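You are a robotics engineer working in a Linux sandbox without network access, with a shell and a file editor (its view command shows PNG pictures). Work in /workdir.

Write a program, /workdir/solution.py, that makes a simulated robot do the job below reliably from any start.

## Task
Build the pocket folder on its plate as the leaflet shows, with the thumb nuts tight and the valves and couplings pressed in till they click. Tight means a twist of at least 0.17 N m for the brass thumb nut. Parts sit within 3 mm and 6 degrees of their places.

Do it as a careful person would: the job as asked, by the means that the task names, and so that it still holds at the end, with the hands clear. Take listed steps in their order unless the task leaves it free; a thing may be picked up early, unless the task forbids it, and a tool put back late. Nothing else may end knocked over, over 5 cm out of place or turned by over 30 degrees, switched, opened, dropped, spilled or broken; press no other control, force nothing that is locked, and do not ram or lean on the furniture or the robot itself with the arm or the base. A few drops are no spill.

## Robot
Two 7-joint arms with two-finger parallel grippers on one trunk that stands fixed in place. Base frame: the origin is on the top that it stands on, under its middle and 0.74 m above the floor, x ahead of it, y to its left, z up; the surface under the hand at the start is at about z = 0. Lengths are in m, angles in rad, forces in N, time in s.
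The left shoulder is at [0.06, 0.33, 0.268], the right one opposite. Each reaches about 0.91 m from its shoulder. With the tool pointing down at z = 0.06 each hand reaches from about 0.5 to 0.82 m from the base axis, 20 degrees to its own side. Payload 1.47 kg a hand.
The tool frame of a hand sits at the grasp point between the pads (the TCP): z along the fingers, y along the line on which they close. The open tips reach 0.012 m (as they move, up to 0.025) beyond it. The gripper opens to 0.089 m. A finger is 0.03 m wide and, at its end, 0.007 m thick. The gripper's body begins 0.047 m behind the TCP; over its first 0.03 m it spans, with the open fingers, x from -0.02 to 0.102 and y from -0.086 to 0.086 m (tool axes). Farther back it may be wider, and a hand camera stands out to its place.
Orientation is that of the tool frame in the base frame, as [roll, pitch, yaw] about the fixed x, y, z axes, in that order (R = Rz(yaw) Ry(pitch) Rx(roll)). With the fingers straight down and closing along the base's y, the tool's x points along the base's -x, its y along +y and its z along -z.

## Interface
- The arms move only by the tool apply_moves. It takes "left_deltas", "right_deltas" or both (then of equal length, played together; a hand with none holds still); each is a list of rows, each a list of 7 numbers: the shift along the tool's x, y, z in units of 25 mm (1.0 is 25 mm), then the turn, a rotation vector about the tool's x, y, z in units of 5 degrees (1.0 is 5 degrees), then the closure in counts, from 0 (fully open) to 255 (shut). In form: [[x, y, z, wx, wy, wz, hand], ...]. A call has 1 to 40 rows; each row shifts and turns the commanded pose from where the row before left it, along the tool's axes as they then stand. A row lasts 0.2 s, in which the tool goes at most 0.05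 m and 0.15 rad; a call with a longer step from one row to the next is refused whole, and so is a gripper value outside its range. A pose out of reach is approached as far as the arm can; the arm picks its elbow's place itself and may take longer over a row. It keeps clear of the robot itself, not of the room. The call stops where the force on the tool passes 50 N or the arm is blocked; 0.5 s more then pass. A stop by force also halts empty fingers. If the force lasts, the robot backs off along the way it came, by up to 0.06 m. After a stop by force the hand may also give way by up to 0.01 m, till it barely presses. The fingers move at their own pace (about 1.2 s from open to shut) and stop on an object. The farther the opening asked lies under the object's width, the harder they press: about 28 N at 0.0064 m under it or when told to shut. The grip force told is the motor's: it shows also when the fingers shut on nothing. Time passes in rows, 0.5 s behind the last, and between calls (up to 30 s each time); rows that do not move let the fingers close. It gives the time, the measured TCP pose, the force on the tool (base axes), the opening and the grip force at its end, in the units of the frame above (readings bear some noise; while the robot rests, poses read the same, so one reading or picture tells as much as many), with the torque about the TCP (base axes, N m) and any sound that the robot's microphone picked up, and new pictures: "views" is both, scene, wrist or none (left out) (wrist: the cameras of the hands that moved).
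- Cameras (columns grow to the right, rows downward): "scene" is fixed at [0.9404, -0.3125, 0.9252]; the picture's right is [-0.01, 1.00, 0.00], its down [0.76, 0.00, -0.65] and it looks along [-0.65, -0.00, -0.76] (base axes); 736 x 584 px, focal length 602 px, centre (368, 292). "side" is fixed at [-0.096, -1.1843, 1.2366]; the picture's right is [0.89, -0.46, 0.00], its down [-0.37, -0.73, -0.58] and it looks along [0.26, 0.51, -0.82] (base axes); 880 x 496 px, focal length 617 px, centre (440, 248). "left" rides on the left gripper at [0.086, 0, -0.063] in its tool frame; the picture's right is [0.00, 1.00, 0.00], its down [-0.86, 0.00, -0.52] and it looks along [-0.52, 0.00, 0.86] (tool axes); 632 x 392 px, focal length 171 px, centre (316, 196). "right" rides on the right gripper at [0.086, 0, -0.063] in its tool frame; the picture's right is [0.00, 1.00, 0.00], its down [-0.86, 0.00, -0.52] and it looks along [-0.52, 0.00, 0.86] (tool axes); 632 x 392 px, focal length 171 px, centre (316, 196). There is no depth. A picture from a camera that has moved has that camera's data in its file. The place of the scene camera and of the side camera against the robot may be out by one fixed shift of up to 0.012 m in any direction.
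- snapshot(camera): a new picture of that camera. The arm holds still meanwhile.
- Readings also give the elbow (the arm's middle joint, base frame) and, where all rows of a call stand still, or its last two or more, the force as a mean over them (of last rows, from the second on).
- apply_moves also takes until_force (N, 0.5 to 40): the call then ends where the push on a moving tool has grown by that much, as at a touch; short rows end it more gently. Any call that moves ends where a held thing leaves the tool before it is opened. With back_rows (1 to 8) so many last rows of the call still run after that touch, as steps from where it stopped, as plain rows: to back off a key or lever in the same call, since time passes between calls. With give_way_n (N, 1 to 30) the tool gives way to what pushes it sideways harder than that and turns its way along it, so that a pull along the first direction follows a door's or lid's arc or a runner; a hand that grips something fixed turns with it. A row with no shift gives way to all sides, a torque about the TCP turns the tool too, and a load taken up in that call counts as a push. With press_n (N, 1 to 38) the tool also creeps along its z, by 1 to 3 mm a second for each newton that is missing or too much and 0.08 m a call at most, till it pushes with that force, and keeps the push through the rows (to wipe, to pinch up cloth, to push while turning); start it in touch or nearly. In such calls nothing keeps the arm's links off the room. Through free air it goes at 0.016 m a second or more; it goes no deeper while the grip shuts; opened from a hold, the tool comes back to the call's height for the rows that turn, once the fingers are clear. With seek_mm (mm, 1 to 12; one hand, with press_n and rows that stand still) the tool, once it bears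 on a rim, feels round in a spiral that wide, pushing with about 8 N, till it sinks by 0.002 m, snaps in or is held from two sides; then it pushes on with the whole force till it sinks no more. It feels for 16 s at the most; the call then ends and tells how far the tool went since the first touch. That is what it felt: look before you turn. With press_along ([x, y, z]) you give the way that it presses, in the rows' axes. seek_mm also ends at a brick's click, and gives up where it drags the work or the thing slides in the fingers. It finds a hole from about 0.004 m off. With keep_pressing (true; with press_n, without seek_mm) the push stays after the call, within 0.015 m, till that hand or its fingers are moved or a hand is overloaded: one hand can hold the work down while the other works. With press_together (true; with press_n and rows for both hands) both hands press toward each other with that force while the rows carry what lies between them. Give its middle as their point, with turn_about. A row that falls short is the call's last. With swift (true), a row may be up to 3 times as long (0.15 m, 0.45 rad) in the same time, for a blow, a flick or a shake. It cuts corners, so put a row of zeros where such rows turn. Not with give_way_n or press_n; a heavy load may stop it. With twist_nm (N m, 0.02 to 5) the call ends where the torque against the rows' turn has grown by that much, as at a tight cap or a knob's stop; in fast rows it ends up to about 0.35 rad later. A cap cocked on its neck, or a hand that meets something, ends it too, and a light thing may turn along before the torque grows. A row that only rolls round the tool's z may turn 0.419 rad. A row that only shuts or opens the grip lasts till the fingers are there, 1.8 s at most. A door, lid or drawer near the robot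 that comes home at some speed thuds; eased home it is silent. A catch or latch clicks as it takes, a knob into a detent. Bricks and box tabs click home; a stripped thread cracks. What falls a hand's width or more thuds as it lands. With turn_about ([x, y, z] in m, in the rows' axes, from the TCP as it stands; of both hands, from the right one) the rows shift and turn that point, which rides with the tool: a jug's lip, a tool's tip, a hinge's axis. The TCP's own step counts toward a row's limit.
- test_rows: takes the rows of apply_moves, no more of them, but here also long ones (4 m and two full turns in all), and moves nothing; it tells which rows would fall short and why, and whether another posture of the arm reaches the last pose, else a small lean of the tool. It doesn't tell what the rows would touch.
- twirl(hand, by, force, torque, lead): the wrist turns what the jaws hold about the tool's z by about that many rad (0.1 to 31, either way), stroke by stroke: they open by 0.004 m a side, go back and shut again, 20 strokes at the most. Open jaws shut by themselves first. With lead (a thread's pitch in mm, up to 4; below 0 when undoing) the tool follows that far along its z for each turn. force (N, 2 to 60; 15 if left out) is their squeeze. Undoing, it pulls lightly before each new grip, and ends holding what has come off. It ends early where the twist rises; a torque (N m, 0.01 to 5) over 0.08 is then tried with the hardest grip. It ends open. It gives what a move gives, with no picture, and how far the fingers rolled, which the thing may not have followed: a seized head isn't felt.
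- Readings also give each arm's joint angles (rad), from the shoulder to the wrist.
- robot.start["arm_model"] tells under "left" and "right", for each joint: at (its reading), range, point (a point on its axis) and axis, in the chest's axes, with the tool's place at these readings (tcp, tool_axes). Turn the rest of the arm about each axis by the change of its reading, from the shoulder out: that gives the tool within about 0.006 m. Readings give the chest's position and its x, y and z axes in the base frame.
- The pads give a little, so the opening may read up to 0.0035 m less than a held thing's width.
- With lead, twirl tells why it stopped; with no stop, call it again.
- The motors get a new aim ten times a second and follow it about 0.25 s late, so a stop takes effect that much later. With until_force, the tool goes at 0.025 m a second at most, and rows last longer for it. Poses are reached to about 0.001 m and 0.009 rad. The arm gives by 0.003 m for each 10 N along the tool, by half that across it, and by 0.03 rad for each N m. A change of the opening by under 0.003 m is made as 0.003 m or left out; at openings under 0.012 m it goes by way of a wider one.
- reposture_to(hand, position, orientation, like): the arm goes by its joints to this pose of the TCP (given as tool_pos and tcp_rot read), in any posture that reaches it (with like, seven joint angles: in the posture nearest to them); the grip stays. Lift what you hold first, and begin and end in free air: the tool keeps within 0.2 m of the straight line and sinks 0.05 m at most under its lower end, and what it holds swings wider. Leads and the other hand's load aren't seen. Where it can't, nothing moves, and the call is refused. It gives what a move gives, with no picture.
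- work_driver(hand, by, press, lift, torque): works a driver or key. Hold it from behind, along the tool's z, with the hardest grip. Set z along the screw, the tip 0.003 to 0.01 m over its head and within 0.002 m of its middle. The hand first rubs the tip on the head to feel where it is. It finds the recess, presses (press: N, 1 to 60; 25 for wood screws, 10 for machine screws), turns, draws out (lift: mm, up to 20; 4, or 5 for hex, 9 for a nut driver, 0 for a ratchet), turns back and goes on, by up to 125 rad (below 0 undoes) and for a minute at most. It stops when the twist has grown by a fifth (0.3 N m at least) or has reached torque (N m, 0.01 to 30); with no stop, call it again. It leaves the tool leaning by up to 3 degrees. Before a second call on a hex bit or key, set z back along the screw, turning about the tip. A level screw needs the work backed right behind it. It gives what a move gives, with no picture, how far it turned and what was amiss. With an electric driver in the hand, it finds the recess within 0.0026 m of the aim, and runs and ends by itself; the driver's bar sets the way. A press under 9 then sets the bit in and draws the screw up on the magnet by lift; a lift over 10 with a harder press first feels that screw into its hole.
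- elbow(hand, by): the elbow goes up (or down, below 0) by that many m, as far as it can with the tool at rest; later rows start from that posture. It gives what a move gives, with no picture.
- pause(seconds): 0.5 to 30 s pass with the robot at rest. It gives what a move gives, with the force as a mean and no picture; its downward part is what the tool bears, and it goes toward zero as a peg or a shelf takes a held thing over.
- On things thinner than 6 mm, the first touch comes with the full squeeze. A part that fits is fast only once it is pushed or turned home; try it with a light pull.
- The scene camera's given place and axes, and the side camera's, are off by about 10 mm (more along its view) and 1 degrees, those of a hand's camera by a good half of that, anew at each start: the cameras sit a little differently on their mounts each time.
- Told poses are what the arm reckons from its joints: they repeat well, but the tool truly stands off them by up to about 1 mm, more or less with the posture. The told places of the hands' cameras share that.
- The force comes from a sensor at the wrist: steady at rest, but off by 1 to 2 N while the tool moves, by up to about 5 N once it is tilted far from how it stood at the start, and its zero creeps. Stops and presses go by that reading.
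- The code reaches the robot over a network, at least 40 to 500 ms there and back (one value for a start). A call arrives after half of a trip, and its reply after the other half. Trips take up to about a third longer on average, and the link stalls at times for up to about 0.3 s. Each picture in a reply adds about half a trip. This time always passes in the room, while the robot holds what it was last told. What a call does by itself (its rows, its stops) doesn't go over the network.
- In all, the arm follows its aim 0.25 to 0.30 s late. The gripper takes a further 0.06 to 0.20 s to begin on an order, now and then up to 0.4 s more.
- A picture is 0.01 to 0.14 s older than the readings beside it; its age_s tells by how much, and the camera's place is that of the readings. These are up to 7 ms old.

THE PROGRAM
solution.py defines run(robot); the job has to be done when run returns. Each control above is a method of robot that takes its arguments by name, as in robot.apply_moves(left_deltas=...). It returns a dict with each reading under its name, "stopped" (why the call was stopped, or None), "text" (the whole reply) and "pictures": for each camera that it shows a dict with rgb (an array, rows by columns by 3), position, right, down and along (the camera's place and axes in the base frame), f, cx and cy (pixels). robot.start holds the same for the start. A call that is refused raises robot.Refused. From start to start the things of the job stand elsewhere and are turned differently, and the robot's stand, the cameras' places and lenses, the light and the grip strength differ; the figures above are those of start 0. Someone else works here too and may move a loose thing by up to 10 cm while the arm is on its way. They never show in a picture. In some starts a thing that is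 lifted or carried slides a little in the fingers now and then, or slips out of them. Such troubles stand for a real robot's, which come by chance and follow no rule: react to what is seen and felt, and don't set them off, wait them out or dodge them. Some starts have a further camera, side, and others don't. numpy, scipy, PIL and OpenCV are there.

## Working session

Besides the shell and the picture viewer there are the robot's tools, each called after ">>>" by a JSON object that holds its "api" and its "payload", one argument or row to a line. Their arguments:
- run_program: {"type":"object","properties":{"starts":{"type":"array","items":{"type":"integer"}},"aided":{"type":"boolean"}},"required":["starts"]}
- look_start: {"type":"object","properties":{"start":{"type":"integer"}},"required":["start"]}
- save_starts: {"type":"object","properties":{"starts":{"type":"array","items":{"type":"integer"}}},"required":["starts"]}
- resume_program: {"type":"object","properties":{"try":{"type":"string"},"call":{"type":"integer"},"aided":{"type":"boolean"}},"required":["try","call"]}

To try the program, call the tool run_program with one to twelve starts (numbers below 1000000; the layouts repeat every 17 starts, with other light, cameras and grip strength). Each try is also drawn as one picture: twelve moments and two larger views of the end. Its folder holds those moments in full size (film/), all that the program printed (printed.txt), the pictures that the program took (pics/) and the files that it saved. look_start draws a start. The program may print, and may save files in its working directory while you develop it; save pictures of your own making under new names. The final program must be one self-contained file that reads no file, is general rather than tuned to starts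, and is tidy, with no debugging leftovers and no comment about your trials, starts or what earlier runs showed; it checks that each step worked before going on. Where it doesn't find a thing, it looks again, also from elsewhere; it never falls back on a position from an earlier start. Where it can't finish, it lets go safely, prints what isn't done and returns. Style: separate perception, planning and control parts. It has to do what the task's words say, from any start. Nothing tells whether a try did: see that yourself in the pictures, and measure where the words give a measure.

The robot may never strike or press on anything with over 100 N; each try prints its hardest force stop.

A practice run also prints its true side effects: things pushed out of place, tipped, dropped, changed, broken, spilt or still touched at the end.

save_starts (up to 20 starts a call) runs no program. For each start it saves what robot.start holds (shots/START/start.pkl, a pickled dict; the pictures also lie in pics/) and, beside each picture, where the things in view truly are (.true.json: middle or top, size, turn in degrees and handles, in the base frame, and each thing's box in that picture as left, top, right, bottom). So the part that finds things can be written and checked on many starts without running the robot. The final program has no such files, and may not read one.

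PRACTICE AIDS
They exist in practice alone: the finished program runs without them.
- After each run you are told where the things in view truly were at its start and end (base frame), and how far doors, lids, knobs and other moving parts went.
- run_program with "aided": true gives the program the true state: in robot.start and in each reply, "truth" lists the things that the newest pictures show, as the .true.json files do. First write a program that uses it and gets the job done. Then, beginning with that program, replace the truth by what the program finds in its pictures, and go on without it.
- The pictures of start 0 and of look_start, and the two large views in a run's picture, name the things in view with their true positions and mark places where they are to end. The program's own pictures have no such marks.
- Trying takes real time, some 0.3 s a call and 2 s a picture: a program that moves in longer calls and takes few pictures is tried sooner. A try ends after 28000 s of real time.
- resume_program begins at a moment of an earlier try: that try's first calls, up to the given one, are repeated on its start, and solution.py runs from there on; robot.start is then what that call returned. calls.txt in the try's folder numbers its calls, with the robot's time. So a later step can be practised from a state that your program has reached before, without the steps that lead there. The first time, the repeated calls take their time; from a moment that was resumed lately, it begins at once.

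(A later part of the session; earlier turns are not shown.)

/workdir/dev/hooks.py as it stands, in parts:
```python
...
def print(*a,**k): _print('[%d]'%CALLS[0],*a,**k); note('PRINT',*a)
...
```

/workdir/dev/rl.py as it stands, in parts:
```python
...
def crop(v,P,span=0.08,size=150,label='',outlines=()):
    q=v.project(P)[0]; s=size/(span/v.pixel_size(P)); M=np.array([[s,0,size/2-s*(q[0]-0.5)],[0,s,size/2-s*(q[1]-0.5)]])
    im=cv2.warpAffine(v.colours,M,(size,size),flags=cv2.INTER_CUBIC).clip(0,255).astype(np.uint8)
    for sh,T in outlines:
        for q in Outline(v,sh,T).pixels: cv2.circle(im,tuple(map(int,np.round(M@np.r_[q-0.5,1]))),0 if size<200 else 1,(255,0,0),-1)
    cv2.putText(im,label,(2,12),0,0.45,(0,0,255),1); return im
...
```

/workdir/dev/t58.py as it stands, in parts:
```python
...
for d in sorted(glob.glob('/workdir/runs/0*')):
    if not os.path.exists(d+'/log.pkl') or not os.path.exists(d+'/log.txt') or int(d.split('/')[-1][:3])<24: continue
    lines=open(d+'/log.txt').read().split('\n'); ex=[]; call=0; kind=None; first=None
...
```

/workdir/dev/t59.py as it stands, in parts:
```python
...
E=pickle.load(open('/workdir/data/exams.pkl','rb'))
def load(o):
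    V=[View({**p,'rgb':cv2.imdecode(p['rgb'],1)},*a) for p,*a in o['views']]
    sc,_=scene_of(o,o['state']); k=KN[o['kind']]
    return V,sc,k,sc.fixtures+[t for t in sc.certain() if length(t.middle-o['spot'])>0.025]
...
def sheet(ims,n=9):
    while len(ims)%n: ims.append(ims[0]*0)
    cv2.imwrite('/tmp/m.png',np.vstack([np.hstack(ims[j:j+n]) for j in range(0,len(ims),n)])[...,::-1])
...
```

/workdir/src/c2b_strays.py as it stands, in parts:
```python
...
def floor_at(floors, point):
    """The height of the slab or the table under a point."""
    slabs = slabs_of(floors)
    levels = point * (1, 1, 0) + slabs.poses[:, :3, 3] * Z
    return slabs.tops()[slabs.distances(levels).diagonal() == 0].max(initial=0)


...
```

```bash
cd /workdir; export OMP_NUM_THREADS=1; sed -i 's/\[:3\])<24: continue/[:3])<41: continue/' dev/t58.py; python dev/t58.py; ls -la data/exams.pkl; cat > dev/t66.py <<'E'
__name__='x'
exec(open('/workdir/dev/t59.py').read())
print(E[0].keys())
ims=[]
for i,o in enumerate(E):
    if o['kind']=='thumb nut' and 0.3<o['e1']<0.66 or o['kind']=='thumb nut' and o['e1']>0.66 and abs(o['spot'][2]-0.03)<0.01:
        V,sc,k,others=load(o)
        if floor_at(sc.floors,o['spot'])>0.01: ims.append(crop(V[0],o['spot'],0.07,100,'%d %.2f'%(i,o['e1'])))
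print(len(ims)); sheet(ims[:70],14)
E
python dev/t66.py
```

```text
196 [('rack', 0), ('template', 4), ('long bar', 17), ('short bar', 11), ('cylinder', 21), ('thumb nut', 62), ('manifold', 5), ('valve', 64), ('red coupling', 4), ('green coupling', 8)]
-rw-r--r-- 1 agent agent 198189594 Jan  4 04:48 data/exams.pkl
dict_keys(['run', 'call', 'kind', 'spot', 'e0', 'e1', 'views', 'state', 'start'])
28
```

View /tmp/m.png

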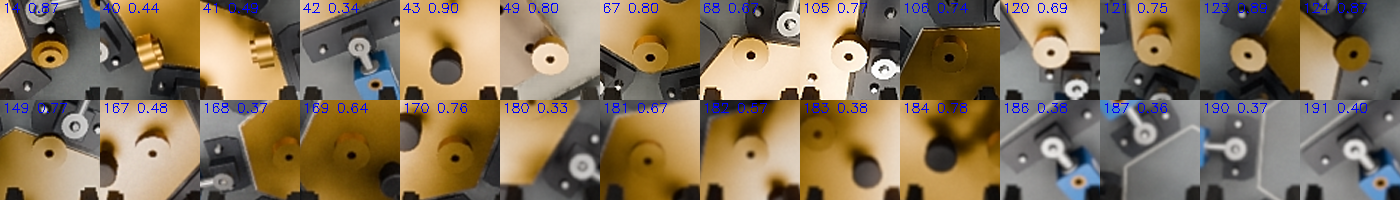

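```bash
cd /workdir; wc -l src/*.py; ls runs | tail -5; ls bak; cat dev/build.py; cat solution.py
```

```text
   272 src/a_geometry.py
   370 src/b_models.py
   325 src/c1_views.py
   247 src/c2_things.py
   172 src/c2b_strays.py
   174 src/c3_scene.py
   115 src/d1_robot.py
   188 src/d2_paths.py
   485 src/d3_transfers.py
   209 src/e1_hand.py
   257 src/e2_rig.py
   351 src/f_fitter.py
    41 src/g_job.py
  3206 total
042_start123
042_start124
042_start125
042_start126
043_start125
src1
src10
src11
src12
src2
src3
src4
src5
src6
src7
src8
src9
import glob
s=''.join(open(f).read() for f in sorted(glob.glob('/workdir/src/*.py')))
open('/workdir/solution.py','w').write(s); compile(s,'solution.py','exec'); print(len(s.split('\n')),'lines, longest',max(map(len,s.split('\n'))))
exec(open('/workdir/dev/hooks.py').read())
def body(rig,f):
    h=rig.hands['left']; rig.active='left'; h.held=None; h.asked=0.032
    h.move(raised(h.pose,0.04)); m=[t for t in rig.scene.fitted if t.kind is MANIFOLD][0]
    plug=Thing(RED_COUPLING,m.pose@RED_SEAT); rig.scene.fitted.append(plug); used=[h.pose[:3,1]]
    f.FULL_PUSH=30
    for i in range(2): print(f._press_home(plug,used))
run=resumed('042_start125',1998,body)
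```

```bash
cd /workdir; cat src/e1_hand.py
```

```text
# =============================================================================
# Control
# =============================================================================

class Setback(Exception):
    """A step didn't work; the message tells how."""


class Barred(Setback):
    """The arm can't get to a pose."""


class Lost(Setback):
    """A part is not where it should be and may lie anyhow; the guess tells where it was left."""

    def __init__(self, message, guess=None):
        super().__init__(message)
        self.guess = guess


class Hopeless(Exception):
    """A step can't be done."""


class Hand:
    """One arm with its gripper and camera.  Both hands share the newest readings."""

    ROW_SHIFT, ROW_TURN = 0.025, 5 * DEG
    GIVE = 0.3 * MM
    SQUEEZE = 7 * MM
    TOUCH = 5

    def __init__(self, robot, side, readings):
        self.robot, self.side, self.readings = robot, side, readings
        self.arm = Linkage(side, robot.start)
        self.mount = inverse(self.pose) @ camera_pose(robot.start["pictures"][side])
        self.correction = np.eye(4)
        self.aim, self.asked = self.pose, self.opening
        self.held, self.held_width = None, 0.0
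        self.trail, self._unloaded = [], np.zeros(3)

    def _read(self, name):
        return np.array(self.readings[f"{self.side}_{name}"])

    @property
    def pose(self):
        return frame(Rotation.from_euler("xyz", self._read("tcp_rot")).as_matrix(),
                     self._read("tool_pos"))

    @property
    def joints(self):
        return self._read("joint angles") * self.arm.signs

    @property
    def opening(self):
        return float(self._read("grip_width"))

    @property
    def force(self):
        return self._read("contact_force")

    @property
    def torque(self):
        return self._read("torque")

    @property
    def load(self):
        """The force on the tool over what it read when it last stood free."""
        return self.force - self._unloaded

    @property
    def load_pose(self):
        return self.pose @ self.held.pose

    def pose_for(self, load_pose):
        return load_pose @ inverse(self.held.pose)

    def _note(self, reply, goal=None, slack=1.5 * MM):
        """Keeps the readings, and the commanded pose as far as it is known."""
        self.readings.update(reply)
        off = np.full(6, np.inf) if goal is None else untwist(inverse(goal) @ self.pose)
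        slack += 1.5 * self.GIVE * max(length(self.force) - 2, 0)
        reached = length(off[:3]) < slack and length(off[3:]) < 10 * slack
        self.aim = goal if reached and not reply["stopped"] else self.pose
        self.held_width = min(self.held_width, self.opening + MM)
        if self.held and (self.opening < max(self.asked, 0) + 2 * MM
                          or "left the tool" in (reply["stopped"] or "")):
            name, self.held = self.held.kind.name, None
            raise Lost(f"the {name} slipped out of the fingers")
        return reply

    def _rows(self, goal, step, roll=0.1):
        away = place_of(goal) - place_of(self.aim)
        turning = untwist(inverse(self.aim) @ goal)[3:]
        count = int(np.clip(np.ceil(max(length(away) / step, length(turning) / roll)), 1, 37))
        rows, pose = [], self.aim
        for _ in range(count):
            six = np.r_[away @ pose[:3, :3], turning] / count
            rows.append(np.r_[six[:3] / self.ROW_SHIFT, six[3:] / self.ROW_TURN])
            pose = pose @ twist(six)
        return rows

    def _play(self, rows, goal, **options):
        closure = np.clip(255 * (1 - self.asked / FULL_OPENING), 0, 255)
        rows = [np.r_[row, closure].tolist() for row in rows]
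        try:
            return self._note(self.robot.apply_moves(**{f"{self.side}_deltas": rows}, **options), goal)
        except self.robot.Refused as refusal:
            raise Setback(f"a move was refused: {refusal}") from refusal

    def move(self, goal, step=0.025, **options):
        """Goes straight to a pose and comes to rest there."""
        return self._play(self._rows(goal, step) + [np.zeros(6)] * 2, goal, **options)

    def reach(self, goal, step=0.025, **options):
        """Like move, through free air: not to get there is a setback."""
        for _ in range(3):
            if self.move(goal, step, **options)["stopped"]:
                raise Setback(f"the {self.side} hand met something on its way")
            if self.aim is goal:
                self._unloaded = self.force
                return
        raise Barred(f"the {self.side} hand fell short of its goal")

    def touch(self, goal):
        """Goes slowly toward a pose till something is met; tells whether something was."""
        start, way = self.aim, unit(place_of(goal) - place_of(self.aim))
        stopped = self.move(goal, 2.5 * MM, until_force=self.TOUCH)["stopped"] or ""
        if "row's line" in stopped:
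            self.aim = shift(way * (way @ (place_of(self.pose) - place_of(start)))) @ start
        return bool(stopped)

    def set_opening(self, opening):
        if abs(opening - self.asked) > MM:
            self.asked = opening
            self._play([np.zeros(6)], self.aim)

    def shut_on(self, width):
        """Shuts the fingers as on a thing of that width, and tells where they have stopped."""
        self.set_opening(width - self.SQUEEZE)
        if self.opening > width + 2 * MM:
            self._play([np.zeros(6)] * 4, self.aim)
        return self.opening

    def squeeze(self, width):
        if not -4 * MM < self.shut_on(width) - width < 2 * MM:
            raise Setback(f"the fingers shut to {self.opening / MM:.1f} mm, not {width / MM:.1f} mm")

    def grasp(self, kind, grip, planned):
        """Takes hold of a thing with a grip that was planned for the given pose of the tool."""
        self.squeeze(grip.width)
        along_pads = untwist(inverse(self.pose) @ planned) * (1, 0, 1, 0, 1, 0)
        self.hold(kind, twist(along_pads) @ inverse(grip.tool))

    def hold(self, kind, pose):
        """Notes what is between the shut fingers, and its pose in the tool's frame."""
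        self.held, self.held_width = Thing(kind, pose), self.opening

    def let_go(self, opening):
        self.held = None
        self.set_opening(opening)

    def go_by_joints(self, joints):
        goal = self.arm.tool(joints)[0]
        reply = self.robot.reposture_to(hand=self.side, position=place_of(goal).tolist(),
                                        orientation=Rotation.from_matrix(goal[:3, :3]).as_euler("xyz").tolist(),
                                        like=(joints * self.arm.signs).tolist())
        self.trail[:0] = [joints, self.joints]
        return self._note(reply, goal, slack=8 * MM)

    def feel_round(self, radius):
        """Feels for a pin under the held thing with a light pressure, then takes that off again."""
        self._play([np.zeros(6)] * 5, None, press_n=9, press_along=(-self.pose[2, :3]).tolist(),
                   seek_mm=radius / MM)
        self.aim = raised(self.pose, -self.GIVE * max(self.load[2], 0))
        self.move(self.pose)

    def push(self, force, lowest):
        """Pushes straight down, up to a force and not below a height; tells whether it clicked.

        The arm gives way sideways under the load, so each step also steers it back.
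        """
        line, aim, clicked = self.pose, self.aim, False
        while not clicked and self.load[2] < force and self.pose[2, 3] > lowest:
            line = shift(self.GIVE / 3 * self.load * (1, 1, 0)) @ line
            back = (place_of(line) - place_of(self.pose)) * (1, 1, 0)
            upright = line[:3, :3] @ self.pose[:3, :3].T
            self.aim, aim = aim, frame(upright @ aim[:3, :3], place_of(aim) + back - 1.5 * MM * Z)
            reply = self.move(aim)
            clicked = "heard: snap" in reply["text"] or "heard: click" in reply["text"]
            if reply["stopped"]:
                return clicked
        self.aim = aim
        self.move(self.pose)
        return clicked

    def roll(self, goal, **options):
        """Turns about the fingers' direction to a pose; tells whether the call ran to its end."""
        rise = self._rows(raised(self.aim, goal[2, 3] - self.aim[2, 3]), 0.025)
        angle = untwist(inverse(self.aim) @ goal)[5]
        count = int(np.ceil(abs(angle) / 0.3 + 1e-6))
        rows = [np.r_[0, 0, 0, 0, 0, angle / count / self.ROW_TURN]] * count
        return not self._play(rise + rows + [np.zeros(6)], goal, **options)["stopped"]

    def picture(self):
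        reply = self.robot.snapshot(camera=self.side)
        return reply["pictures"][self.side]
```

```bash
cd /workdir; cat src/f_fitter.py src/g_job.py
```

```text
class Fitter:
    """Takes parts up and brings them home; checks each step, and starts over where it fails."""

    TRIES = 14
    SEATED = 2.2 * MM
    THREAD, PITCH = 6 * MM, 1 * MM
    TIGHT, FULL_TWIST = 0.19, 0.25
    MOUTH, DETENT = 3.5 * MM, 4.7 * MM
    NUDGE, HELD_PUSH, FULL_PUSH = 9, 24, 41

    def __init__(self, rig):
        self.rig, self.scene, self.planner = rig, rig.scene, rig.planner

    def fit(self, kind, base, offset):
        """Brings a part of a kind to its seat on a base, and gives it as it sits there."""
        self.planner.dead_ends.clear()
        for _ in range(self.TRIES):
            goals = spins(kind, base.pose @ offset)
            move = self._plan(kind, goals)
            known = [thing for thing in self.scene.certain() if thing is not move.thing]
            try:
                if isinstance(move, Shove):
                    self._shove(move)
                    self.rig.retrieve(kind, known)
                elif move.goals is goals:
                    return self._install(self._take(move), base, goals)
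                else:
                    self._lay_down(self._take(move), move.goals)
            except Setback as setback:
                print(f"{kind.name}: {setback}")
                lost = self.clear_hands() or setback
                if isinstance(lost, Lost):
                    self.rig.retrieve(kind, known, lost.guess)
                elif move.thing in self.scene.loose and not move.thing.lies_as_usual:
                    self.rig.retrieve(kind, known, move.thing)
                else:
                    self.rig.look_round()
        raise Hopeless(f"a {kind.name} could not be fitted")

    def _plan(self, kind, goals):
        """The next move; where there is none, it looks for more parts, each time more closely."""
        rig, scene = self.rig, self.scene
        rig.search([kind], rig.last_spot, enough=len(scene.at_hand(kind)))
        for height in (0.24, 0.19, None, None):
            move = self.planner.next_move(scene.sure(kind), goals, rig.postures)
            if move:
                return move
            self.planner.failures.clear()
            scene.forget_seen()
            if len(scene.sure(kind)) == scene.wanted(kind):
                for thing in scene.sure(kind):
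                    rig.retrieve(kind, [other for other in scene.certain() if other is not thing], thing)
            elif height:
                rig.search([kind], rig.last_spot, height=height, enough=len(scene.sure(kind)) + 1)
            else:
                rig.retrieve(kind, scene.certain(), radius=0.4)
        raise Hopeless(f"no {kind.name} was found that can be taken")

    def _go_to(self, thing, station):
        """Brings a hand to the hover over a loose thing, and takes a last look at that."""
        hand = self.rig.use(station.side)
        hand.set_opening(station.approach.opening)
        self.rig.last_spot = thing.middle
        self.rig.arrive(hand, [station])
        if not self.scene.confirm(self.rig.view(hand), thing):
            raise (Setback if thing.lies_as_usual else Lost)("it doesn't lie where it was seen")
        return hand

    def _shove(self, shove):
        """Pushes a thing gently along with the shut fingertips."""
        thing, seen, station = shove.thing, shove.thing.middle, shove.station
        hand = self._go_to(thing, station)
        if length(thing.middle - seen) > 3 * MM:
            raise Setback("it lies otherwise than it seemed")
        self.planner.note_failure(hand.side, station.low)
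        hand.reach(station.approach.pose, until_force=hand.TOUCH)
        self.scene.forget(thing)
        hand.touch(shift(shove.way) @ station.approach.pose)
        hand.move(shift(HOVER * Z - 0.1 * shove.way) @ hand.aim)
        self.rig.lift(hand)
        self.rig.last_spot = seen + shove.way

    def _take(self, transfer):
        """Picks a thing up, and gives the hand that holds it."""
        thing, grip, station = transfer.thing, transfer.grip, transfer.station
        hand = self._go_to(thing, station)
        approach = approach_to_take(thing, grip, self.scene.obstacles(but=thing))
        if not approach or distance_between(approach.pose, station.approach.pose) > 0.015:
            if not approach:
                self.planner.note_failure(hand.side, station.low)
            raise Setback("it lies otherwise than it seemed")
        hover = shift(approach.back) @ approach.pose
        hand.set_opening(approach.opening)
        try:
            hand.reach(hover)
            hand.reach(approach.pose, until_force=hand.TOUCH + 2)
            hand.grasp(thing.kind, grip, approach.pose)
        except Setback as setback:
            self.planner.note_failure(hand.side, station.low, for_good=isinstance(setback, Barred))
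            hand.set_opening(approach.opening)
            hand.move(hover)
            raise
        self.scene.loose.remove(thing)
        hand.reach(hover)
        self.rig.lift(hand)
        return hand

    def _bring(self, hand, goals, leeways=(0,)):
        """Carries the held thing to a hover over one of the goals, and gives that goal."""
        for leeway in leeways:
            stations = self.planner.placings(hand.side, hand.held, hand.held_width,
                                             [raised(goal, leeway) for goal in goals], hand.joints)
            if stations:
                return raised(self.rig.arrive(hand, stations).approach.pose @ hand.held.pose, -leeway)
        raise Setback("it can't be brought to its place as it is held")

    def _line_up(self, hand, goal, base=None):
        """Measures the held thing and its base anew, and holds it just over its goal."""
        view, held = self.rig.view(hand), hand.held
        evidence, pose = measure_in_hand(view, held)
        if evidence > 0.7 * held.kind.chance:
            held.pose, swung = pose, angle_between(pose[:3, 2], held.pose[:3, 2])
            if swung > 45 * DEG:
                raise Setback("it is held the wrong way round")
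        if base in self.scene.fitted:
            others = self.scene.bodies(but=base) + [Body(held.shape, hand.load_pose)]
            pose = measure_seated(view, base, others)
            goal, base.pose = pose @ inverse(base.pose) @ goal, pose
        grip = Grip(0, inverse(held.pose), hand.held_width)
        started = raised(goal, self.DETENT if held.kind in PLUGS else 0)
        if base and not approaches_to_leave(held.kind, grip, [started], self.scene.obstacles(), -MM):
            raise Setback("it has slid too far in the fingers")
        hand.reach(hand.pose_for(raised(goal, held.kind.entry + 5 * MM if base else 0.015)))
        return goal

    @staticmethod
    def _lower(hand, goal):
        """Lowers the held thing till it touches, and tells how high over its goal it stands."""
        hand.touch(raised(hand.aim, goal[2, 3] - (hand.aim @ hand.held.pose)[2, 3] - 2.5 * MM))
        return hand.load_pose[2, 3] - goal[2, 3]

    def _leave(self, hand):
        hand.let_go(hand.held_width + RELEASE)
        hand.move(raised(hand.aim, HOVER))

    def _lay_down(self, hand, goals):
        kind = hand.held.kind
        goal = self._line_up(hand, self._bring(hand, goals, (0, DROP, 2 * DROP, 3 * DROP)))
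        self._lower(hand, goal)
        left = Thing(kind, unspun(kind, goal))
        thing = Thing(kind, settled(left, self.scene.floors))
        self.scene.adopt(thing)
        self._leave(hand)
        shows = left.lies_as_usual and self.scene.confirm(self.rig.view(hand), thing)
        self.rig.lift(hand, max(TRAVEL_HEIGHT, thing.top + 0.02))
        if not shows:
            raise Lost("it has been laid down and must be looked at anew", thing)

    def _install(self, hand, base, goals):
        kind = hand.held.kind
        goal = self._bring(hand, goals)
        for attempt in range(2 if kind in PLUGS else 3):
            goal = self._line_up(hand, goal, base)
            if self._find_hole(hand, goal) if kind in PLUGS else self._find_pins(hand, goal, attempt):
                break
            hand.move(hand.pose_for(raised(goal, hand.load_pose[2, 3] - goal[2, 3] + 3 * MM)))
            hand.reach(hand.pose_for(raised(goal, kind.entry + 0.02)))
        else:
            raise Setback("it doesn't go into its place")
        thing = Thing(kind, goal)
        if kind in PLUGS:
            self._plug_in(hand, thing)
        else:
            self._leave(hand)
            self._verify(hand, Thing(kind, raised(goal, self.THREAD)) if kind is NUT else thing)
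            self.scene.fitted.append(thing)
        return thing

    def _find_pins(self, hand, goal, attempt):
        """Brings the held thing down onto its pins; tells whether it went there."""
        kind = hand.held.kind
        home = self.SEATED + (self.THREAD if kind is NUT else 0)
        height = self._lower(hand, goal)
        for _ in range(2):
            if home < height < kind.entry + 3 * MM:
                hand.feel_round((3 + attempt) * MM)
                height = self._lower(hand, goal)
        return height < home

    def _find_hole(self, hand, goal):
        """Tries the held plug at its hole and close round it; tells whether its stem went in."""
        entry = hand.held.kind.entry
        ring = circle(1.6 * MM, corners=6)[[3, 0, 2, 4, 1, 5]]
        for x, y in np.vstack([(0, 0), ring, 2 * ring[:2]]):
            hand.reach(hand.pose_for(shift((x, y, entry + 4 * MM)) @ goal))
            if self._lower(hand, goal) > entry + 3 * MM:
                return False
            if hand.load_pose[2, 3] - goal[2, 3] > entry - self.MOUTH:
                hand.push(self.NUDGE, hand.pose_for(raised(goal, self.DETENT))[2, 3])
            if hand.load_pose[2, 3] - goal[2, 3] < entry - self.MOUTH:
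                return True
        return False

    def _plug_in(self, hand, plug):
        """Pushes a plug home as it is held, or where the grip is too weak for that, from above."""
        start = hand.pose
        try:
            clicked = hand.push(self.HELD_PUSH, hand.pose_for(raised(plug.pose, -MM))[2, 3])
        except Lost:
            clicked = False
        if hand.held and not clicked and length(place_of(hand.pose - start)[:2]) > 2.2 * MM:
            raise Setback("it gives way sideways instead of going in")
        self.scene.fitted.append(plug)
        self._leave(hand)
        self.rig.lift(hand)
        used = []
        for _ in range(0 if clicked else 5):
            try:
                if self._press_home(plug, used):
                    return
            except Lost:
                self.scene.fitted.remove(plug)
                raise
            except Setback as setback:
                print(f"{plug.kind.name}: {setback}")
        if not clicked:
            raise Hopeless(f"a {plug.kind.name} stands in its hole but doesn't click")

    def _press_home(self, plug, used):
        """Takes a plug that stands in its hole by the neck and pushes; tells whether it is home.

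        The fingers set it straight as they shut, so they come from another side each time.
        """
        kind, opening = plug.kind, 32 * MM
        height = kind.shoulder + tip_reach(kind.neck) - tip_reach(opening)
        self.rig.lift(self.rig.hands[self.rig.active])
        stations = self.planner.overheads(plug, height, opening, self.rig.postures)
        if not stations:
            raise Hopeless(f"no hand can press the {kind.name} in")
        stations.sort(key=lambda station: station.cost + 3 * sum(
            (station.approach.pose[:3, 1] @ axis) ** 2 for axis in used[-1:]))
        hand = self.rig.use(stations[0].side)
        hand.set_opening(opening)
        home = self.rig.arrive(hand, [each for each in stations if each.side == hand.side]).approach.pose
        used.append(home[:3, 1])
        try:
            for height in (self.DETENT + 2 * MM, kind.entry):
                hand.set_opening(opening)
                hand.reach(raised(home, height), until_force=hand.TOUCH)
                if hand.shut_on(kind.neck) < kind.neck + 2 * MM:
                    break
            if hand.opening < kind.neck - 4 * MM:
                raise Lost("it doesn't stand in its hole")
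            if hand.opening < kind.neck - 0.9 * MM and kind in COUPLINGS:
                hand.hold(kind, inverse(home) @ end_over_end(kind, plug.pose))
                raise Lost("it stands upside down")
            clicked = hand.push(self.FULL_PUSH, home[2, 3] - 1.5 * MM)
            return clicked or -MM < hand.pose[2, 3] - home[2, 3] < 2.2 * MM
        finally:
            if not hand.held:
                hand.set_opening(opening)
            hand.move(raised(home, HOVER))

    def _verify(self, hand, thing):
        """Makes sure with a picture, or with a second one from above, that a thing sits in place."""
        rivals = [raised(thing.pose, height) for height in (5 * MM, thing.kind.entry)]
        rivals.append(thing.pose @ turn(Z, np.pi))
        view = self.rig.view(hand)
        self.rig.lift(hand)
        if not stands_at(view, thing, self.scene.bodies(), rivals):
            view = self.rig.look_at(thing.middle, 0.16)
            if view and not stands_at(view, thing, self.scene.bodies(), rivals):
                raise Lost("it doesn't show in its place", thing)

    def tighten(self, nut):
        """Screws down a nut that sits on its stud."""
        top = self.THREAD
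        for _ in range(4):
            try:
                options = self.planner.turnings(nut, self.rig.postures)
                if not options:
                    raise Hopeless("no hand can turn the nut")
                station, roll = options[0]
                hand = self.rig.use(station.side)
                hand.set_opening(station.approach.opening)
                self.rig.arrive(hand, [station])
                top = self._turn_till_tight(hand, station.approach, roll, top)
                hand.move(raised(hand.aim, HOVER))
                return self._verify(hand, nut)
            except Setback as setback:
                print(f"thumb nut: {setback}")
                self.planner.note_failure(station.side, station.low, for_good=True)
                self.clear_hands()
        raise Hopeless("a thumb nut could not be tightened")

    def _turn_till_tight(self, hand, approach, roll, top):
        """Turns stroke by stroke, following the thread down, till the twist has risen twice.

        A weak grip slips round the tight nut before the full twist ends the stroke.
        """
        def pose(angle, height):
            return raised(approach.pose, height) @ turn(Z, angle)

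        hand.reach(pose(0, top), until_force=hand.TOUCH + 2)
        stops, fall = 0, self.PITCH * roll / np.pi
        for _ in range(int(2 * self.THREAD / fall)):
            hand.roll(pose(-roll, top))
            if distance_between(hand.pose, pose(-roll, top)) > 1.5 * MM:
                hand.reach(pose(-roll, top))
            idle = hand.torque[2]
            hand.squeeze(NUT_WIDTH)
            top = max(top - fall, 0)
            ran_on = hand.roll(pose(roll, top), twist_nm=self.FULL_TWIST)
            stops = 0 if ran_on and hand.torque[2] - idle < self.TIGHT else stops + 1
            hand.set_opening(approach.opening)
            if stops == 2:
                return top
        raise Setback("it doesn't come up tight")

    def clear_hands(self):
        """Lays down what is held and lifts the hands clear; gives the loss if that goes wrong."""
        self.rig.last_spot = place_of(self.rig.hands[self.rig.active].pose)
        for hand in self.rig.hands.values():
            try:
                self.rig.lift(hand)
                if hand.held:
                    self._put_away(hand)
            except Lost as lost:
                print(lost)
                self.rig.last_spot = place_of(hand.pose)
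                self.clear_hands()
                return lost
        return None

    def _put_away(self, hand):
        """Lays the held thing in the open, as usual if it can; else it is set down where it is."""
        kind = hand.held.kind
        for down in [kind.down] + kind.ends + kind.likely_faces + leanings(Thing(kind, hand.load_pose)):
            for places in self.planner.resting_places(kind, down):
                try:
                    return self._lay_down(hand, [place @ rest for place in places for rest in kind.rests(down)])
                except Lost:
                    raise
                except Setback:
                    self.rig.lift(hand)
        hand.touch(raised(hand.aim, -Body(kind.shape, hand.load_pose).floor))
        guess = Thing(kind, hand.load_pose)
        self._leave(hand)
        raise Lost(f"the {kind.name} had to be set down where it was", guess)


# =============================================================================
# The job
# =============================================================================

# A step names the part, its seat, and the earlier step whose part bears that seat.
Step = namedtuple("Step", "name kind seat base", defaults=[None])

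STEPS = [Step("the template", TEMPLATE, TEMPLATE_SEAT)]
STEPS += [Step(f"bar {i + 1}", kind, BAR_SEATS[i])
          for kind, i in ((LONG_BAR, 0), (LONG_BAR, 3), (SHORT_BAR, 1), (SHORT_BAR, 2))]
STEPS += [Step(f"cylinder {i + 1}", CYLINDER, seat) for i, seat in enumerate(CYLINDER_SEATS)]
STEPS += [Step(f"thumb nut {i + 1}", NUT, seat @ NUT_SEAT) for i, seat in enumerate(CYLINDER_SEATS)]
STEPS += [Step(f"valve {i + 1}", VALVE, VALVE_SEAT, f"cylinder {i + 1}") for i in range(4)]
STEPS += [Step("the manifold", MANIFOLD, MANIFOLD_SEAT),
          Step("the red coupling", RED_COUPLING, RED_SEAT, "the manifold"),
          Step("the green coupling", GREEN_COUPLING, GREEN_SEAT, "the manifold")]


def run(robot):
    rig = Rig(robot)
    fitter, done = Fitter(rig), {}
    try:
        rig.find_fixtures()
        rig.search(KINDS, rig.scene.plate.middle)
        for step in STEPS:
            thing = fitter.fit(step.kind, done.get(step.base, rig.scene.plate), step.seat)
            if step.kind is NUT:
                fitter.tighten(thing)
            done[step.name] = thing
    except (Setback, Hopeless) as trouble:
        print(f"Stopped: {trouble}.")
    try:
        fitter.clear_hands()
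        for hand in rig.hands.values():
            rig.park(hand)
    except Setback as setback:
        print(f"The arms stay where they are: {setback}.")
    missing = [step.name for step in STEPS if step.name not in done]
    print(f"Not done: {', '.join(missing)}." if missing else "The folder is built.")
```

```bash
cd /workdir; cat src/e2_rig.py; cat runs/043_start125/printed.txt | tail -20; tail -30 runs/043_start125/calls.txt | cut -c1-200
```

```text
class Rig:
    """Both arms among the things: travels, looks, and keeps the scene up to date."""

    LOOKING_TILTS, CLOSE_TILTS = np.array([31, 10, 50]) * DEG, np.array([-10, 0]) * DEG

    def __init__(self, robot):
        self.robot, readings = robot, dict(robot.start)
        self.hands = {side: Hand(robot, side, readings) for side in SIDES}
        self.scene = Scene([hand.arm.shoulder for hand in self.hands.values()])
        self.planner = Planner(self.scene, {side: hand.arm for side, hand in self.hands.items()},
                               self.postures)
        self.active, self.last_spot = "left", np.array([0.3, 0, 0])

    @property
    def postures(self):
        return {side: hand.joints for side, hand in self.hands.items()}

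    def travel(self, hand, goals):
        """Goes by the joints to the first of the postures to which a way is found."""
        space = self.planner.space(hand.side, hand.opening, self.scene.obstacles(),
                                   hand.held and hand.held.boxes, self.postures[OTHER[hand.side]])
        self._back_away(hand, space)
        for (patience, steps_back), (index, goal) in itertools.product(((40, 0), (150, 12), (1500, 12)),
                                                                       enumerate(goals[:4])):
            for variant in range(2 if patience < 1000 else 3):
                path = PathPlanner(space, hand.joints, goal).plan(patience, variant, hand.trail[:steps_back])
                if path and self._follow(hand, path):
                    return index
        for goal in goals[:4]:
            self.planner.note_failure(hand.side, goal)
        raise Setback(f"the {hand.side} arm found no way")

    def _back_away(self, hand, space):
        """Draws a hand back from the other arm where it is too close to it for travelling."""
        for _ in range(3):
            room = space.arm_room(hand.joints)[0]
            goal = shift(0.03 * self.planner.away_from_other(hand.side, hand.aim)) @ hand.aim
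            if room < 0 and room < space.arm_room(hand.joints, shy=0)[0] \
                    and space.tool_room(goal)[0] > PathPlanner.TOOL_MARGIN:
                hand.move(goal)

    def _follow(self, hand, path, splits=3):
        """Goes through the postures, by halves where a step is refused; tells whether it got there."""
        for joints in path:
            try:
                if hand.go_by_joints(joints)["stopped"]:
                    raise Setback(f"the {hand.side} arm was stopped on its way")
            except self.robot.Refused:
                near = distance_between(hand.pose, hand.arm.tool(joints)[0]) < 8 * MM
                halves = [(hand.joints + joints) / 2, joints]
                if not (near or splits and self._follow(hand, halves, splits - 1)):
                    return False
            if not hand.arm.alike(hand.joints, joints):
                return False
        return True

    def lift(self, hand, height=TRAVEL_HEIGHT):
        """Rises straight up till the gripper and its load are so high over the table."""
        boxes = Boxes.joined([gripper(hand.opening).boxes] + ([hand.held.boxes] if hand.held else []))
        missing = height - boxes.at(hand.pose).floors().min()
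        if missing > 5 * MM:
            hand.move(raised(hand.aim, missing))

    def arrive(self, hand, stations):
        """Brings a hand to the hover of the first station to which a way is found."""
        station = stations[self.travel(hand, [station.joints for station in stations])]
        try:
            hand.reach(shift(station.approach.back) @ station.approach.pose)
        except Setback as setback:
            self.planner.note_failure(hand.side, station.low, for_good=isinstance(setback, Barred))
            raise
        return station

    def park(self, hand):
        parked = self.planner.parked[hand.side]
        if not hand.arm.alike(hand.joints, parked):
            self.travel(hand, [parked])

    def use(self, side):
        """Gives a hand, with the other one out of its way."""
        self.park(self.hands[OTHER[side]])
        self.active = side
        return self.hands[side]

    def view(self, hand):
        other = self.hands[OTHER[hand.side]]
        own = arm_balls(hand.arm, hand.joints)[np.flatnonzero(BALL_LINK < 5)]
        balls = np.vstack([MAST_BALLS, own, arm_balls(other.arm, other.joints)])
        return View(hand.picture(), hand.pose, hand.opening, balls, hand.correction)

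    def look(self, side, spot, distance, yaws=ALL_YAWS, tilts=LOOKING_TILTS, overhead=False):
        """A view of a spot from about that far, or None where the arm can't get there."""
        hand = self.hands[side]
        goals = self.planner.lookouts(side, hand.opening, hand.mount, np.asarray(spot, float),
                                      distance, hand.joints, yaws, tilts, overhead)
        try:
            if goals:
                self.travel(self.use(side), goals)
                hand.move(hand.aim)
                return self.view(hand)
        except Setback as setback:
            print(f"no view: {setback}")
        return None

    def look_at(self, spot, distance, **options):
        """A view of a spot with whichever hand can take it, or None."""
        side = self.planner.nearer_side(spot + 0.05 * SIDES[self.active] * Y)
        for side, farther in itertools.product((side, OTHER[side]), (1, 1.25)):
            view = self.look(side, spot, distance * farther, **options)
            if view:
                return view
        return None

    def look_round(self):
        view = self.look_at(self.last_spot * (1, 1, 0), 0.2)
        if view:
            self.scene.observe(view)

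    def inspect(self, thing):
        """Looks at a thing from as close by as the fingers allow; at a plug till its ends can be told."""
        across = heading(thing.pose[:3, 2]) + np.array([90, 270, 70, 110, 250, 290]) * DEG
        for yaws in (across, across + 45 * DEG, across + 90 * DEG) if thing.kind in PLUGS else (ALL_YAWS,):
            view = self.look_at(thing.middle, 0.115, yaws=yaws, tilts=self.CLOSE_TILTS, overhead=True) \
                or self.look_at(thing.middle, 0.19, yaws=yaws)
            if view:
                self.scene.observe(view)
            if thing.inspected or thing not in self.scene.loose:
                break
        thing.inspected = True
        if not self.scene.is_sure(thing):
            self.scene.forget(thing)

    def find_fixtures(self):
        """Finds the plate and the leaflet from high up, and calibrates both cameras on the plate."""
        for hand in self.hands.values():
            self.lift(hand, 0.36)
        self.planner.parked = self.postures
        plate, view = self._locate_plate()
        self.scene.plate = Body(PLATE, plate)
        self.planner.choose_parking()
        side = self.planner.nearer_side(place_of(plate))
        leaflet = self._locate_leaflet(side, plate, view)
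        self.scene.leaflet = Body(LEAFLET, leaflet @ shift((-0.02, 0, 0)))
        self.planner.floor = PARTS_HEIGHT
        views = self._calibrate(side, plate_is_known=False)
        leaflet = self.scene.plate.pose @ inverse(plate) @ leaflet
        self.scene.leaflet.pose = refine_leaflet(views, leaflet)
        views += self._calibrate(OTHER[side], plate_is_known=True)
        for view in views:
            self.scene.observe(view)

    def _locate_plate(self):
        ahead = np.array([0, -30, 30, -60, 60]) * DEG
        for x, y in ((0.38, 0.15), (0.38, -0.15), (0.33, 0.42), (0.33, -0.42), (0.5, 0), (0.25, 0)):
            view = self.look("left" if y >= 0 else "right", (x, y, 0), 0.48, ahead)
            evidence, plate = find_plate(view) if view else (0, None)
            if evidence > 0.6:
                return plate, view
        raise Setback("the plate was not found")

    def _locate_leaflet(self, side, plate, view):
        ahead = heading(plate[:3, 0]) + np.array([0, -30, 30, -60, 60]) * DEG
        for x, y in ((0.08, 0), (0.08, 0.1), (0.08, -0.1), (0, 0)):
            evidence, leaflet = find_leaflet([view], plate) if view else (0, None)
            if evidence > 0.7 and Outline(view, LEAFLET, leaflet).share > 0.6:
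                return leaflet
            view = self.look(side, carry(plate, (x, y, 0)), 0.48, ahead)
        raise Setback("the leaflet was not found")

    def _calibrate(self, side, plate_is_known):
        hand, plate, views = self.hands[side], self.scene.plate, []
        first = heading(hand.pose[:3, 0])
        for k, (distance, tilt) in enumerate(((0.27, 31), (0.2, 5), (0.25, 31), (0.19, 15), (0.24, 40),
                                              (0.3, 20), (0.22, 20), (0.26, 5))):
            yaws = first + (72 * k + 36 * (k > 4) + np.array([0, -20, 20])) * DEG
            view = self.look(side, plate.middle, distance, yaws, np.array([tilt, 20]) * DEG)
            views += [view] if view else []
            if len(views) >= 4 and k >= 4:
                hand.correction, pose = calibrate(views, plate.pose, plate_is_known)
                if np.mean([Outline(view, PLATE, pose).evidence() for view in views]) > 0.6:
                    plate.pose = plate.pose if plate_is_known else pose
                    return views
        raise Setback(f"the {side} camera could not be calibrated on the plate")

    def search(self, kinds, centre, radius=0.63, height=0.24, enough=np.inf):
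        """Looks over the unseen table round a centre till enough things of each kind are found."""
        scene = self.scene
        for _ in range(45):
            lacking = [kind for kind in kinds if len(scene.sure(kind)) < min(scene.wanted(kind), enough)]
            if not lacking:
                return True
            doubtful = [thing for kind in lacking for thing in scene.at_hand(kind)
                        if not scene.is_sure(thing)]
            complete = all(len(scene.at_hand(kind)) >= min(scene.wanted(kind), enough)
                           for kind in lacking)
            spot = None if doubtful and complete \
                else scene.next_spot(centre, radius, SIDES[self.active])
            if spot is not None:
                view = self.look_at(spot, height)
                if view:
                    scene.observe(view)
            elif doubtful:
                here = place_of(self.hands[self.active].pose)
                self.inspect(min(doubtful, key=lambda thing: length(thing.middle - here)))
            else:
                break
        return False

    def retrieve(self, kind, known, guess=None, radius=0.2):
        """Looks farther and farther round the last spot for a part that is none of the known ones."""
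        scene, tried, best = self.scene, [], None
        self.planner.floor = STRAY_HEIGHT
        scene.forget(guess)
        for guess in itertools.chain([guess] if guess else [], self._stray_guesses(kind, known, radius)):
            if all(length(guess.middle - middle) > 0.4 * kind.shape.radius for middle in tried):
                tried.append(guess.middle)
                thing = self._examine(guess, scene.fixtures + known)
                best = max(filter(None, (best, thing)), key=lambda each: each.evidence, default=None)
                if len(tried) > 15 or (best and best.evidence > kind.proof):
                    break
        self.planner.floor = PARTS_HEIGHT
        if best and best.evidence > 0.85 * kind.proof:
            scene.adopt(best)

    def _stray_guesses(self, kind, known, radius):
        """Looks here and there, and yields what might be the part: the best guesses first."""
        scene, spot, poor = self.scene, self.last_spot * (1, 1, 0), []
        scene.forget_seen()
        for count in range(1, 25):
            view = spot is not None and self.look_at(spot, 0.21)
            if view:
                scene.observe(view)
                known[:] = [thing for thing in known if thing in scene.loose]
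                yield from [thing for thing in scene.loose if thing.kind is kind and thing not in known]
                guesses = [guess for guess in strays(view, kind, scene.floors, scene.fixtures + known)
                           if scene.is_open_table(guess.middle)]
                good = [guess for guess in guesses[:2] if guess.evidence > 0.45]
                poor += guesses[len(good):]
                yield from good
            if count % 4 == 1:
                poor.sort(key=lambda guess: length(guess.middle - self.last_spot) / 3 - guess.evidence)
                yield from poor[:2]
                del poor[:2]
            spot = scene.next_spot(self.last_spot, radius * (1 + count / 12), SIDES[self.active])

    def _examine(self, guess, others):
        """Looks at a guessed thing from three sides; gives the thing that fits the views best, or None."""
        first = heading(self.hands[self.active].pose[:3, 0])
        self.scene.suspects = [guess]
        views = [self.look_at(guess.middle, 0.17, tilts=np.array([0, 10, 25]) * DEG,
                              yaws=first + (side + np.array([0, -25, 25, -50, 50])) * DEG)
                 for side in (0, 120, 240)]
        self.scene.suspects = []
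        views = [view for view in views if view]
        return examine(views, guess.kind, guess.middle, self.scene.floors, others) if views else None
[2006] back (most recent call last):
  File "<string>", line 63, in run
  File "<string>", line 97, in job
  File "solution.py", line 7, in body
    for i in range(2): print(f._press_home(plug,used))
                             ~~~~~~~~~~~~~^^^^^^^^^^^
  File "/workdir/src/f_fitter.py", line 255, in _press_home
    raise Lost("it doesn't stand in its hole")
<run_path>.Lost: it doesn't stand in its hole

[2006] fitted 19, clock 3770 cpu 2 real 2554 views 0
1977 3727.1 s apply_moves
1978 3728.3 s apply_moves
1979 3730.3 s reposture_to
1980 3731.4 s reposture_to
1981 3732.8 s apply_moves
1982 3735.4 s apply_moves
1983 3736.9 s apply_moves
1984 3738.1 s apply_moves
1985 3739.3 s apply_moves
1986 3740.6 s apply_moves
1987 3741.8 s apply_moves
1988 3743.1 s apply_moves
1989 3744.3 s apply_moves
1990 3745.6 s apply_moves
1991 3746.8 s apply_moves
1992 3748.1 s apply_moves
1993 3749.3 s apply_moves
1994 3750.6 s apply_moves
1995 3751.8 s apply_moves
1996 3753.1 s apply_moves
1997 3754.3 s apply_moves
1998 3756.5 s apply_moves
1999 3758.1 s apply_moves
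2000 3760.0 s reposture_to
2001 3761.4 s reposture_to
2002 3762.7 s apply_moves
2003 3765.2 s apply_moves
2004 3766.7 s apply_moves
2005 3768.1 s apply_moves
2006 3769.6 s apply_moves
```

```bash
cd /workdir; cat dev/lg.sh; W=190 dev/lg.sh 042 125 1965 2002
```

```text
#!/bin/bash
# lg.sh run start fromcall tocall ; T=1 keeps torques
awk -v a=${3:-0} -v b=${4:-99999} '$1 ~ /^[0-9]+$/ {c=$1} c>=a && c<=b' runs/$(printf %03d $1)_start$2/log.txt | sed -E -e 's/<fit<job//; s/<job<run//; s/; the commanded pose.*//; s/apply //; s/, /,/g; s/ \((left|right) hand\)//; s/the force on the tool changed by as much as was asked/touch/; s/<_install//; s/ +/ /g' | if [ -z "$T" ]; then sed -e 's/ T \[[^]]*\]//'; else cat; fi | cut -c1-${W:-170}awk: fatal: cannot open file `runs/034_start125/log.txt' for reading: No such file or directory
```

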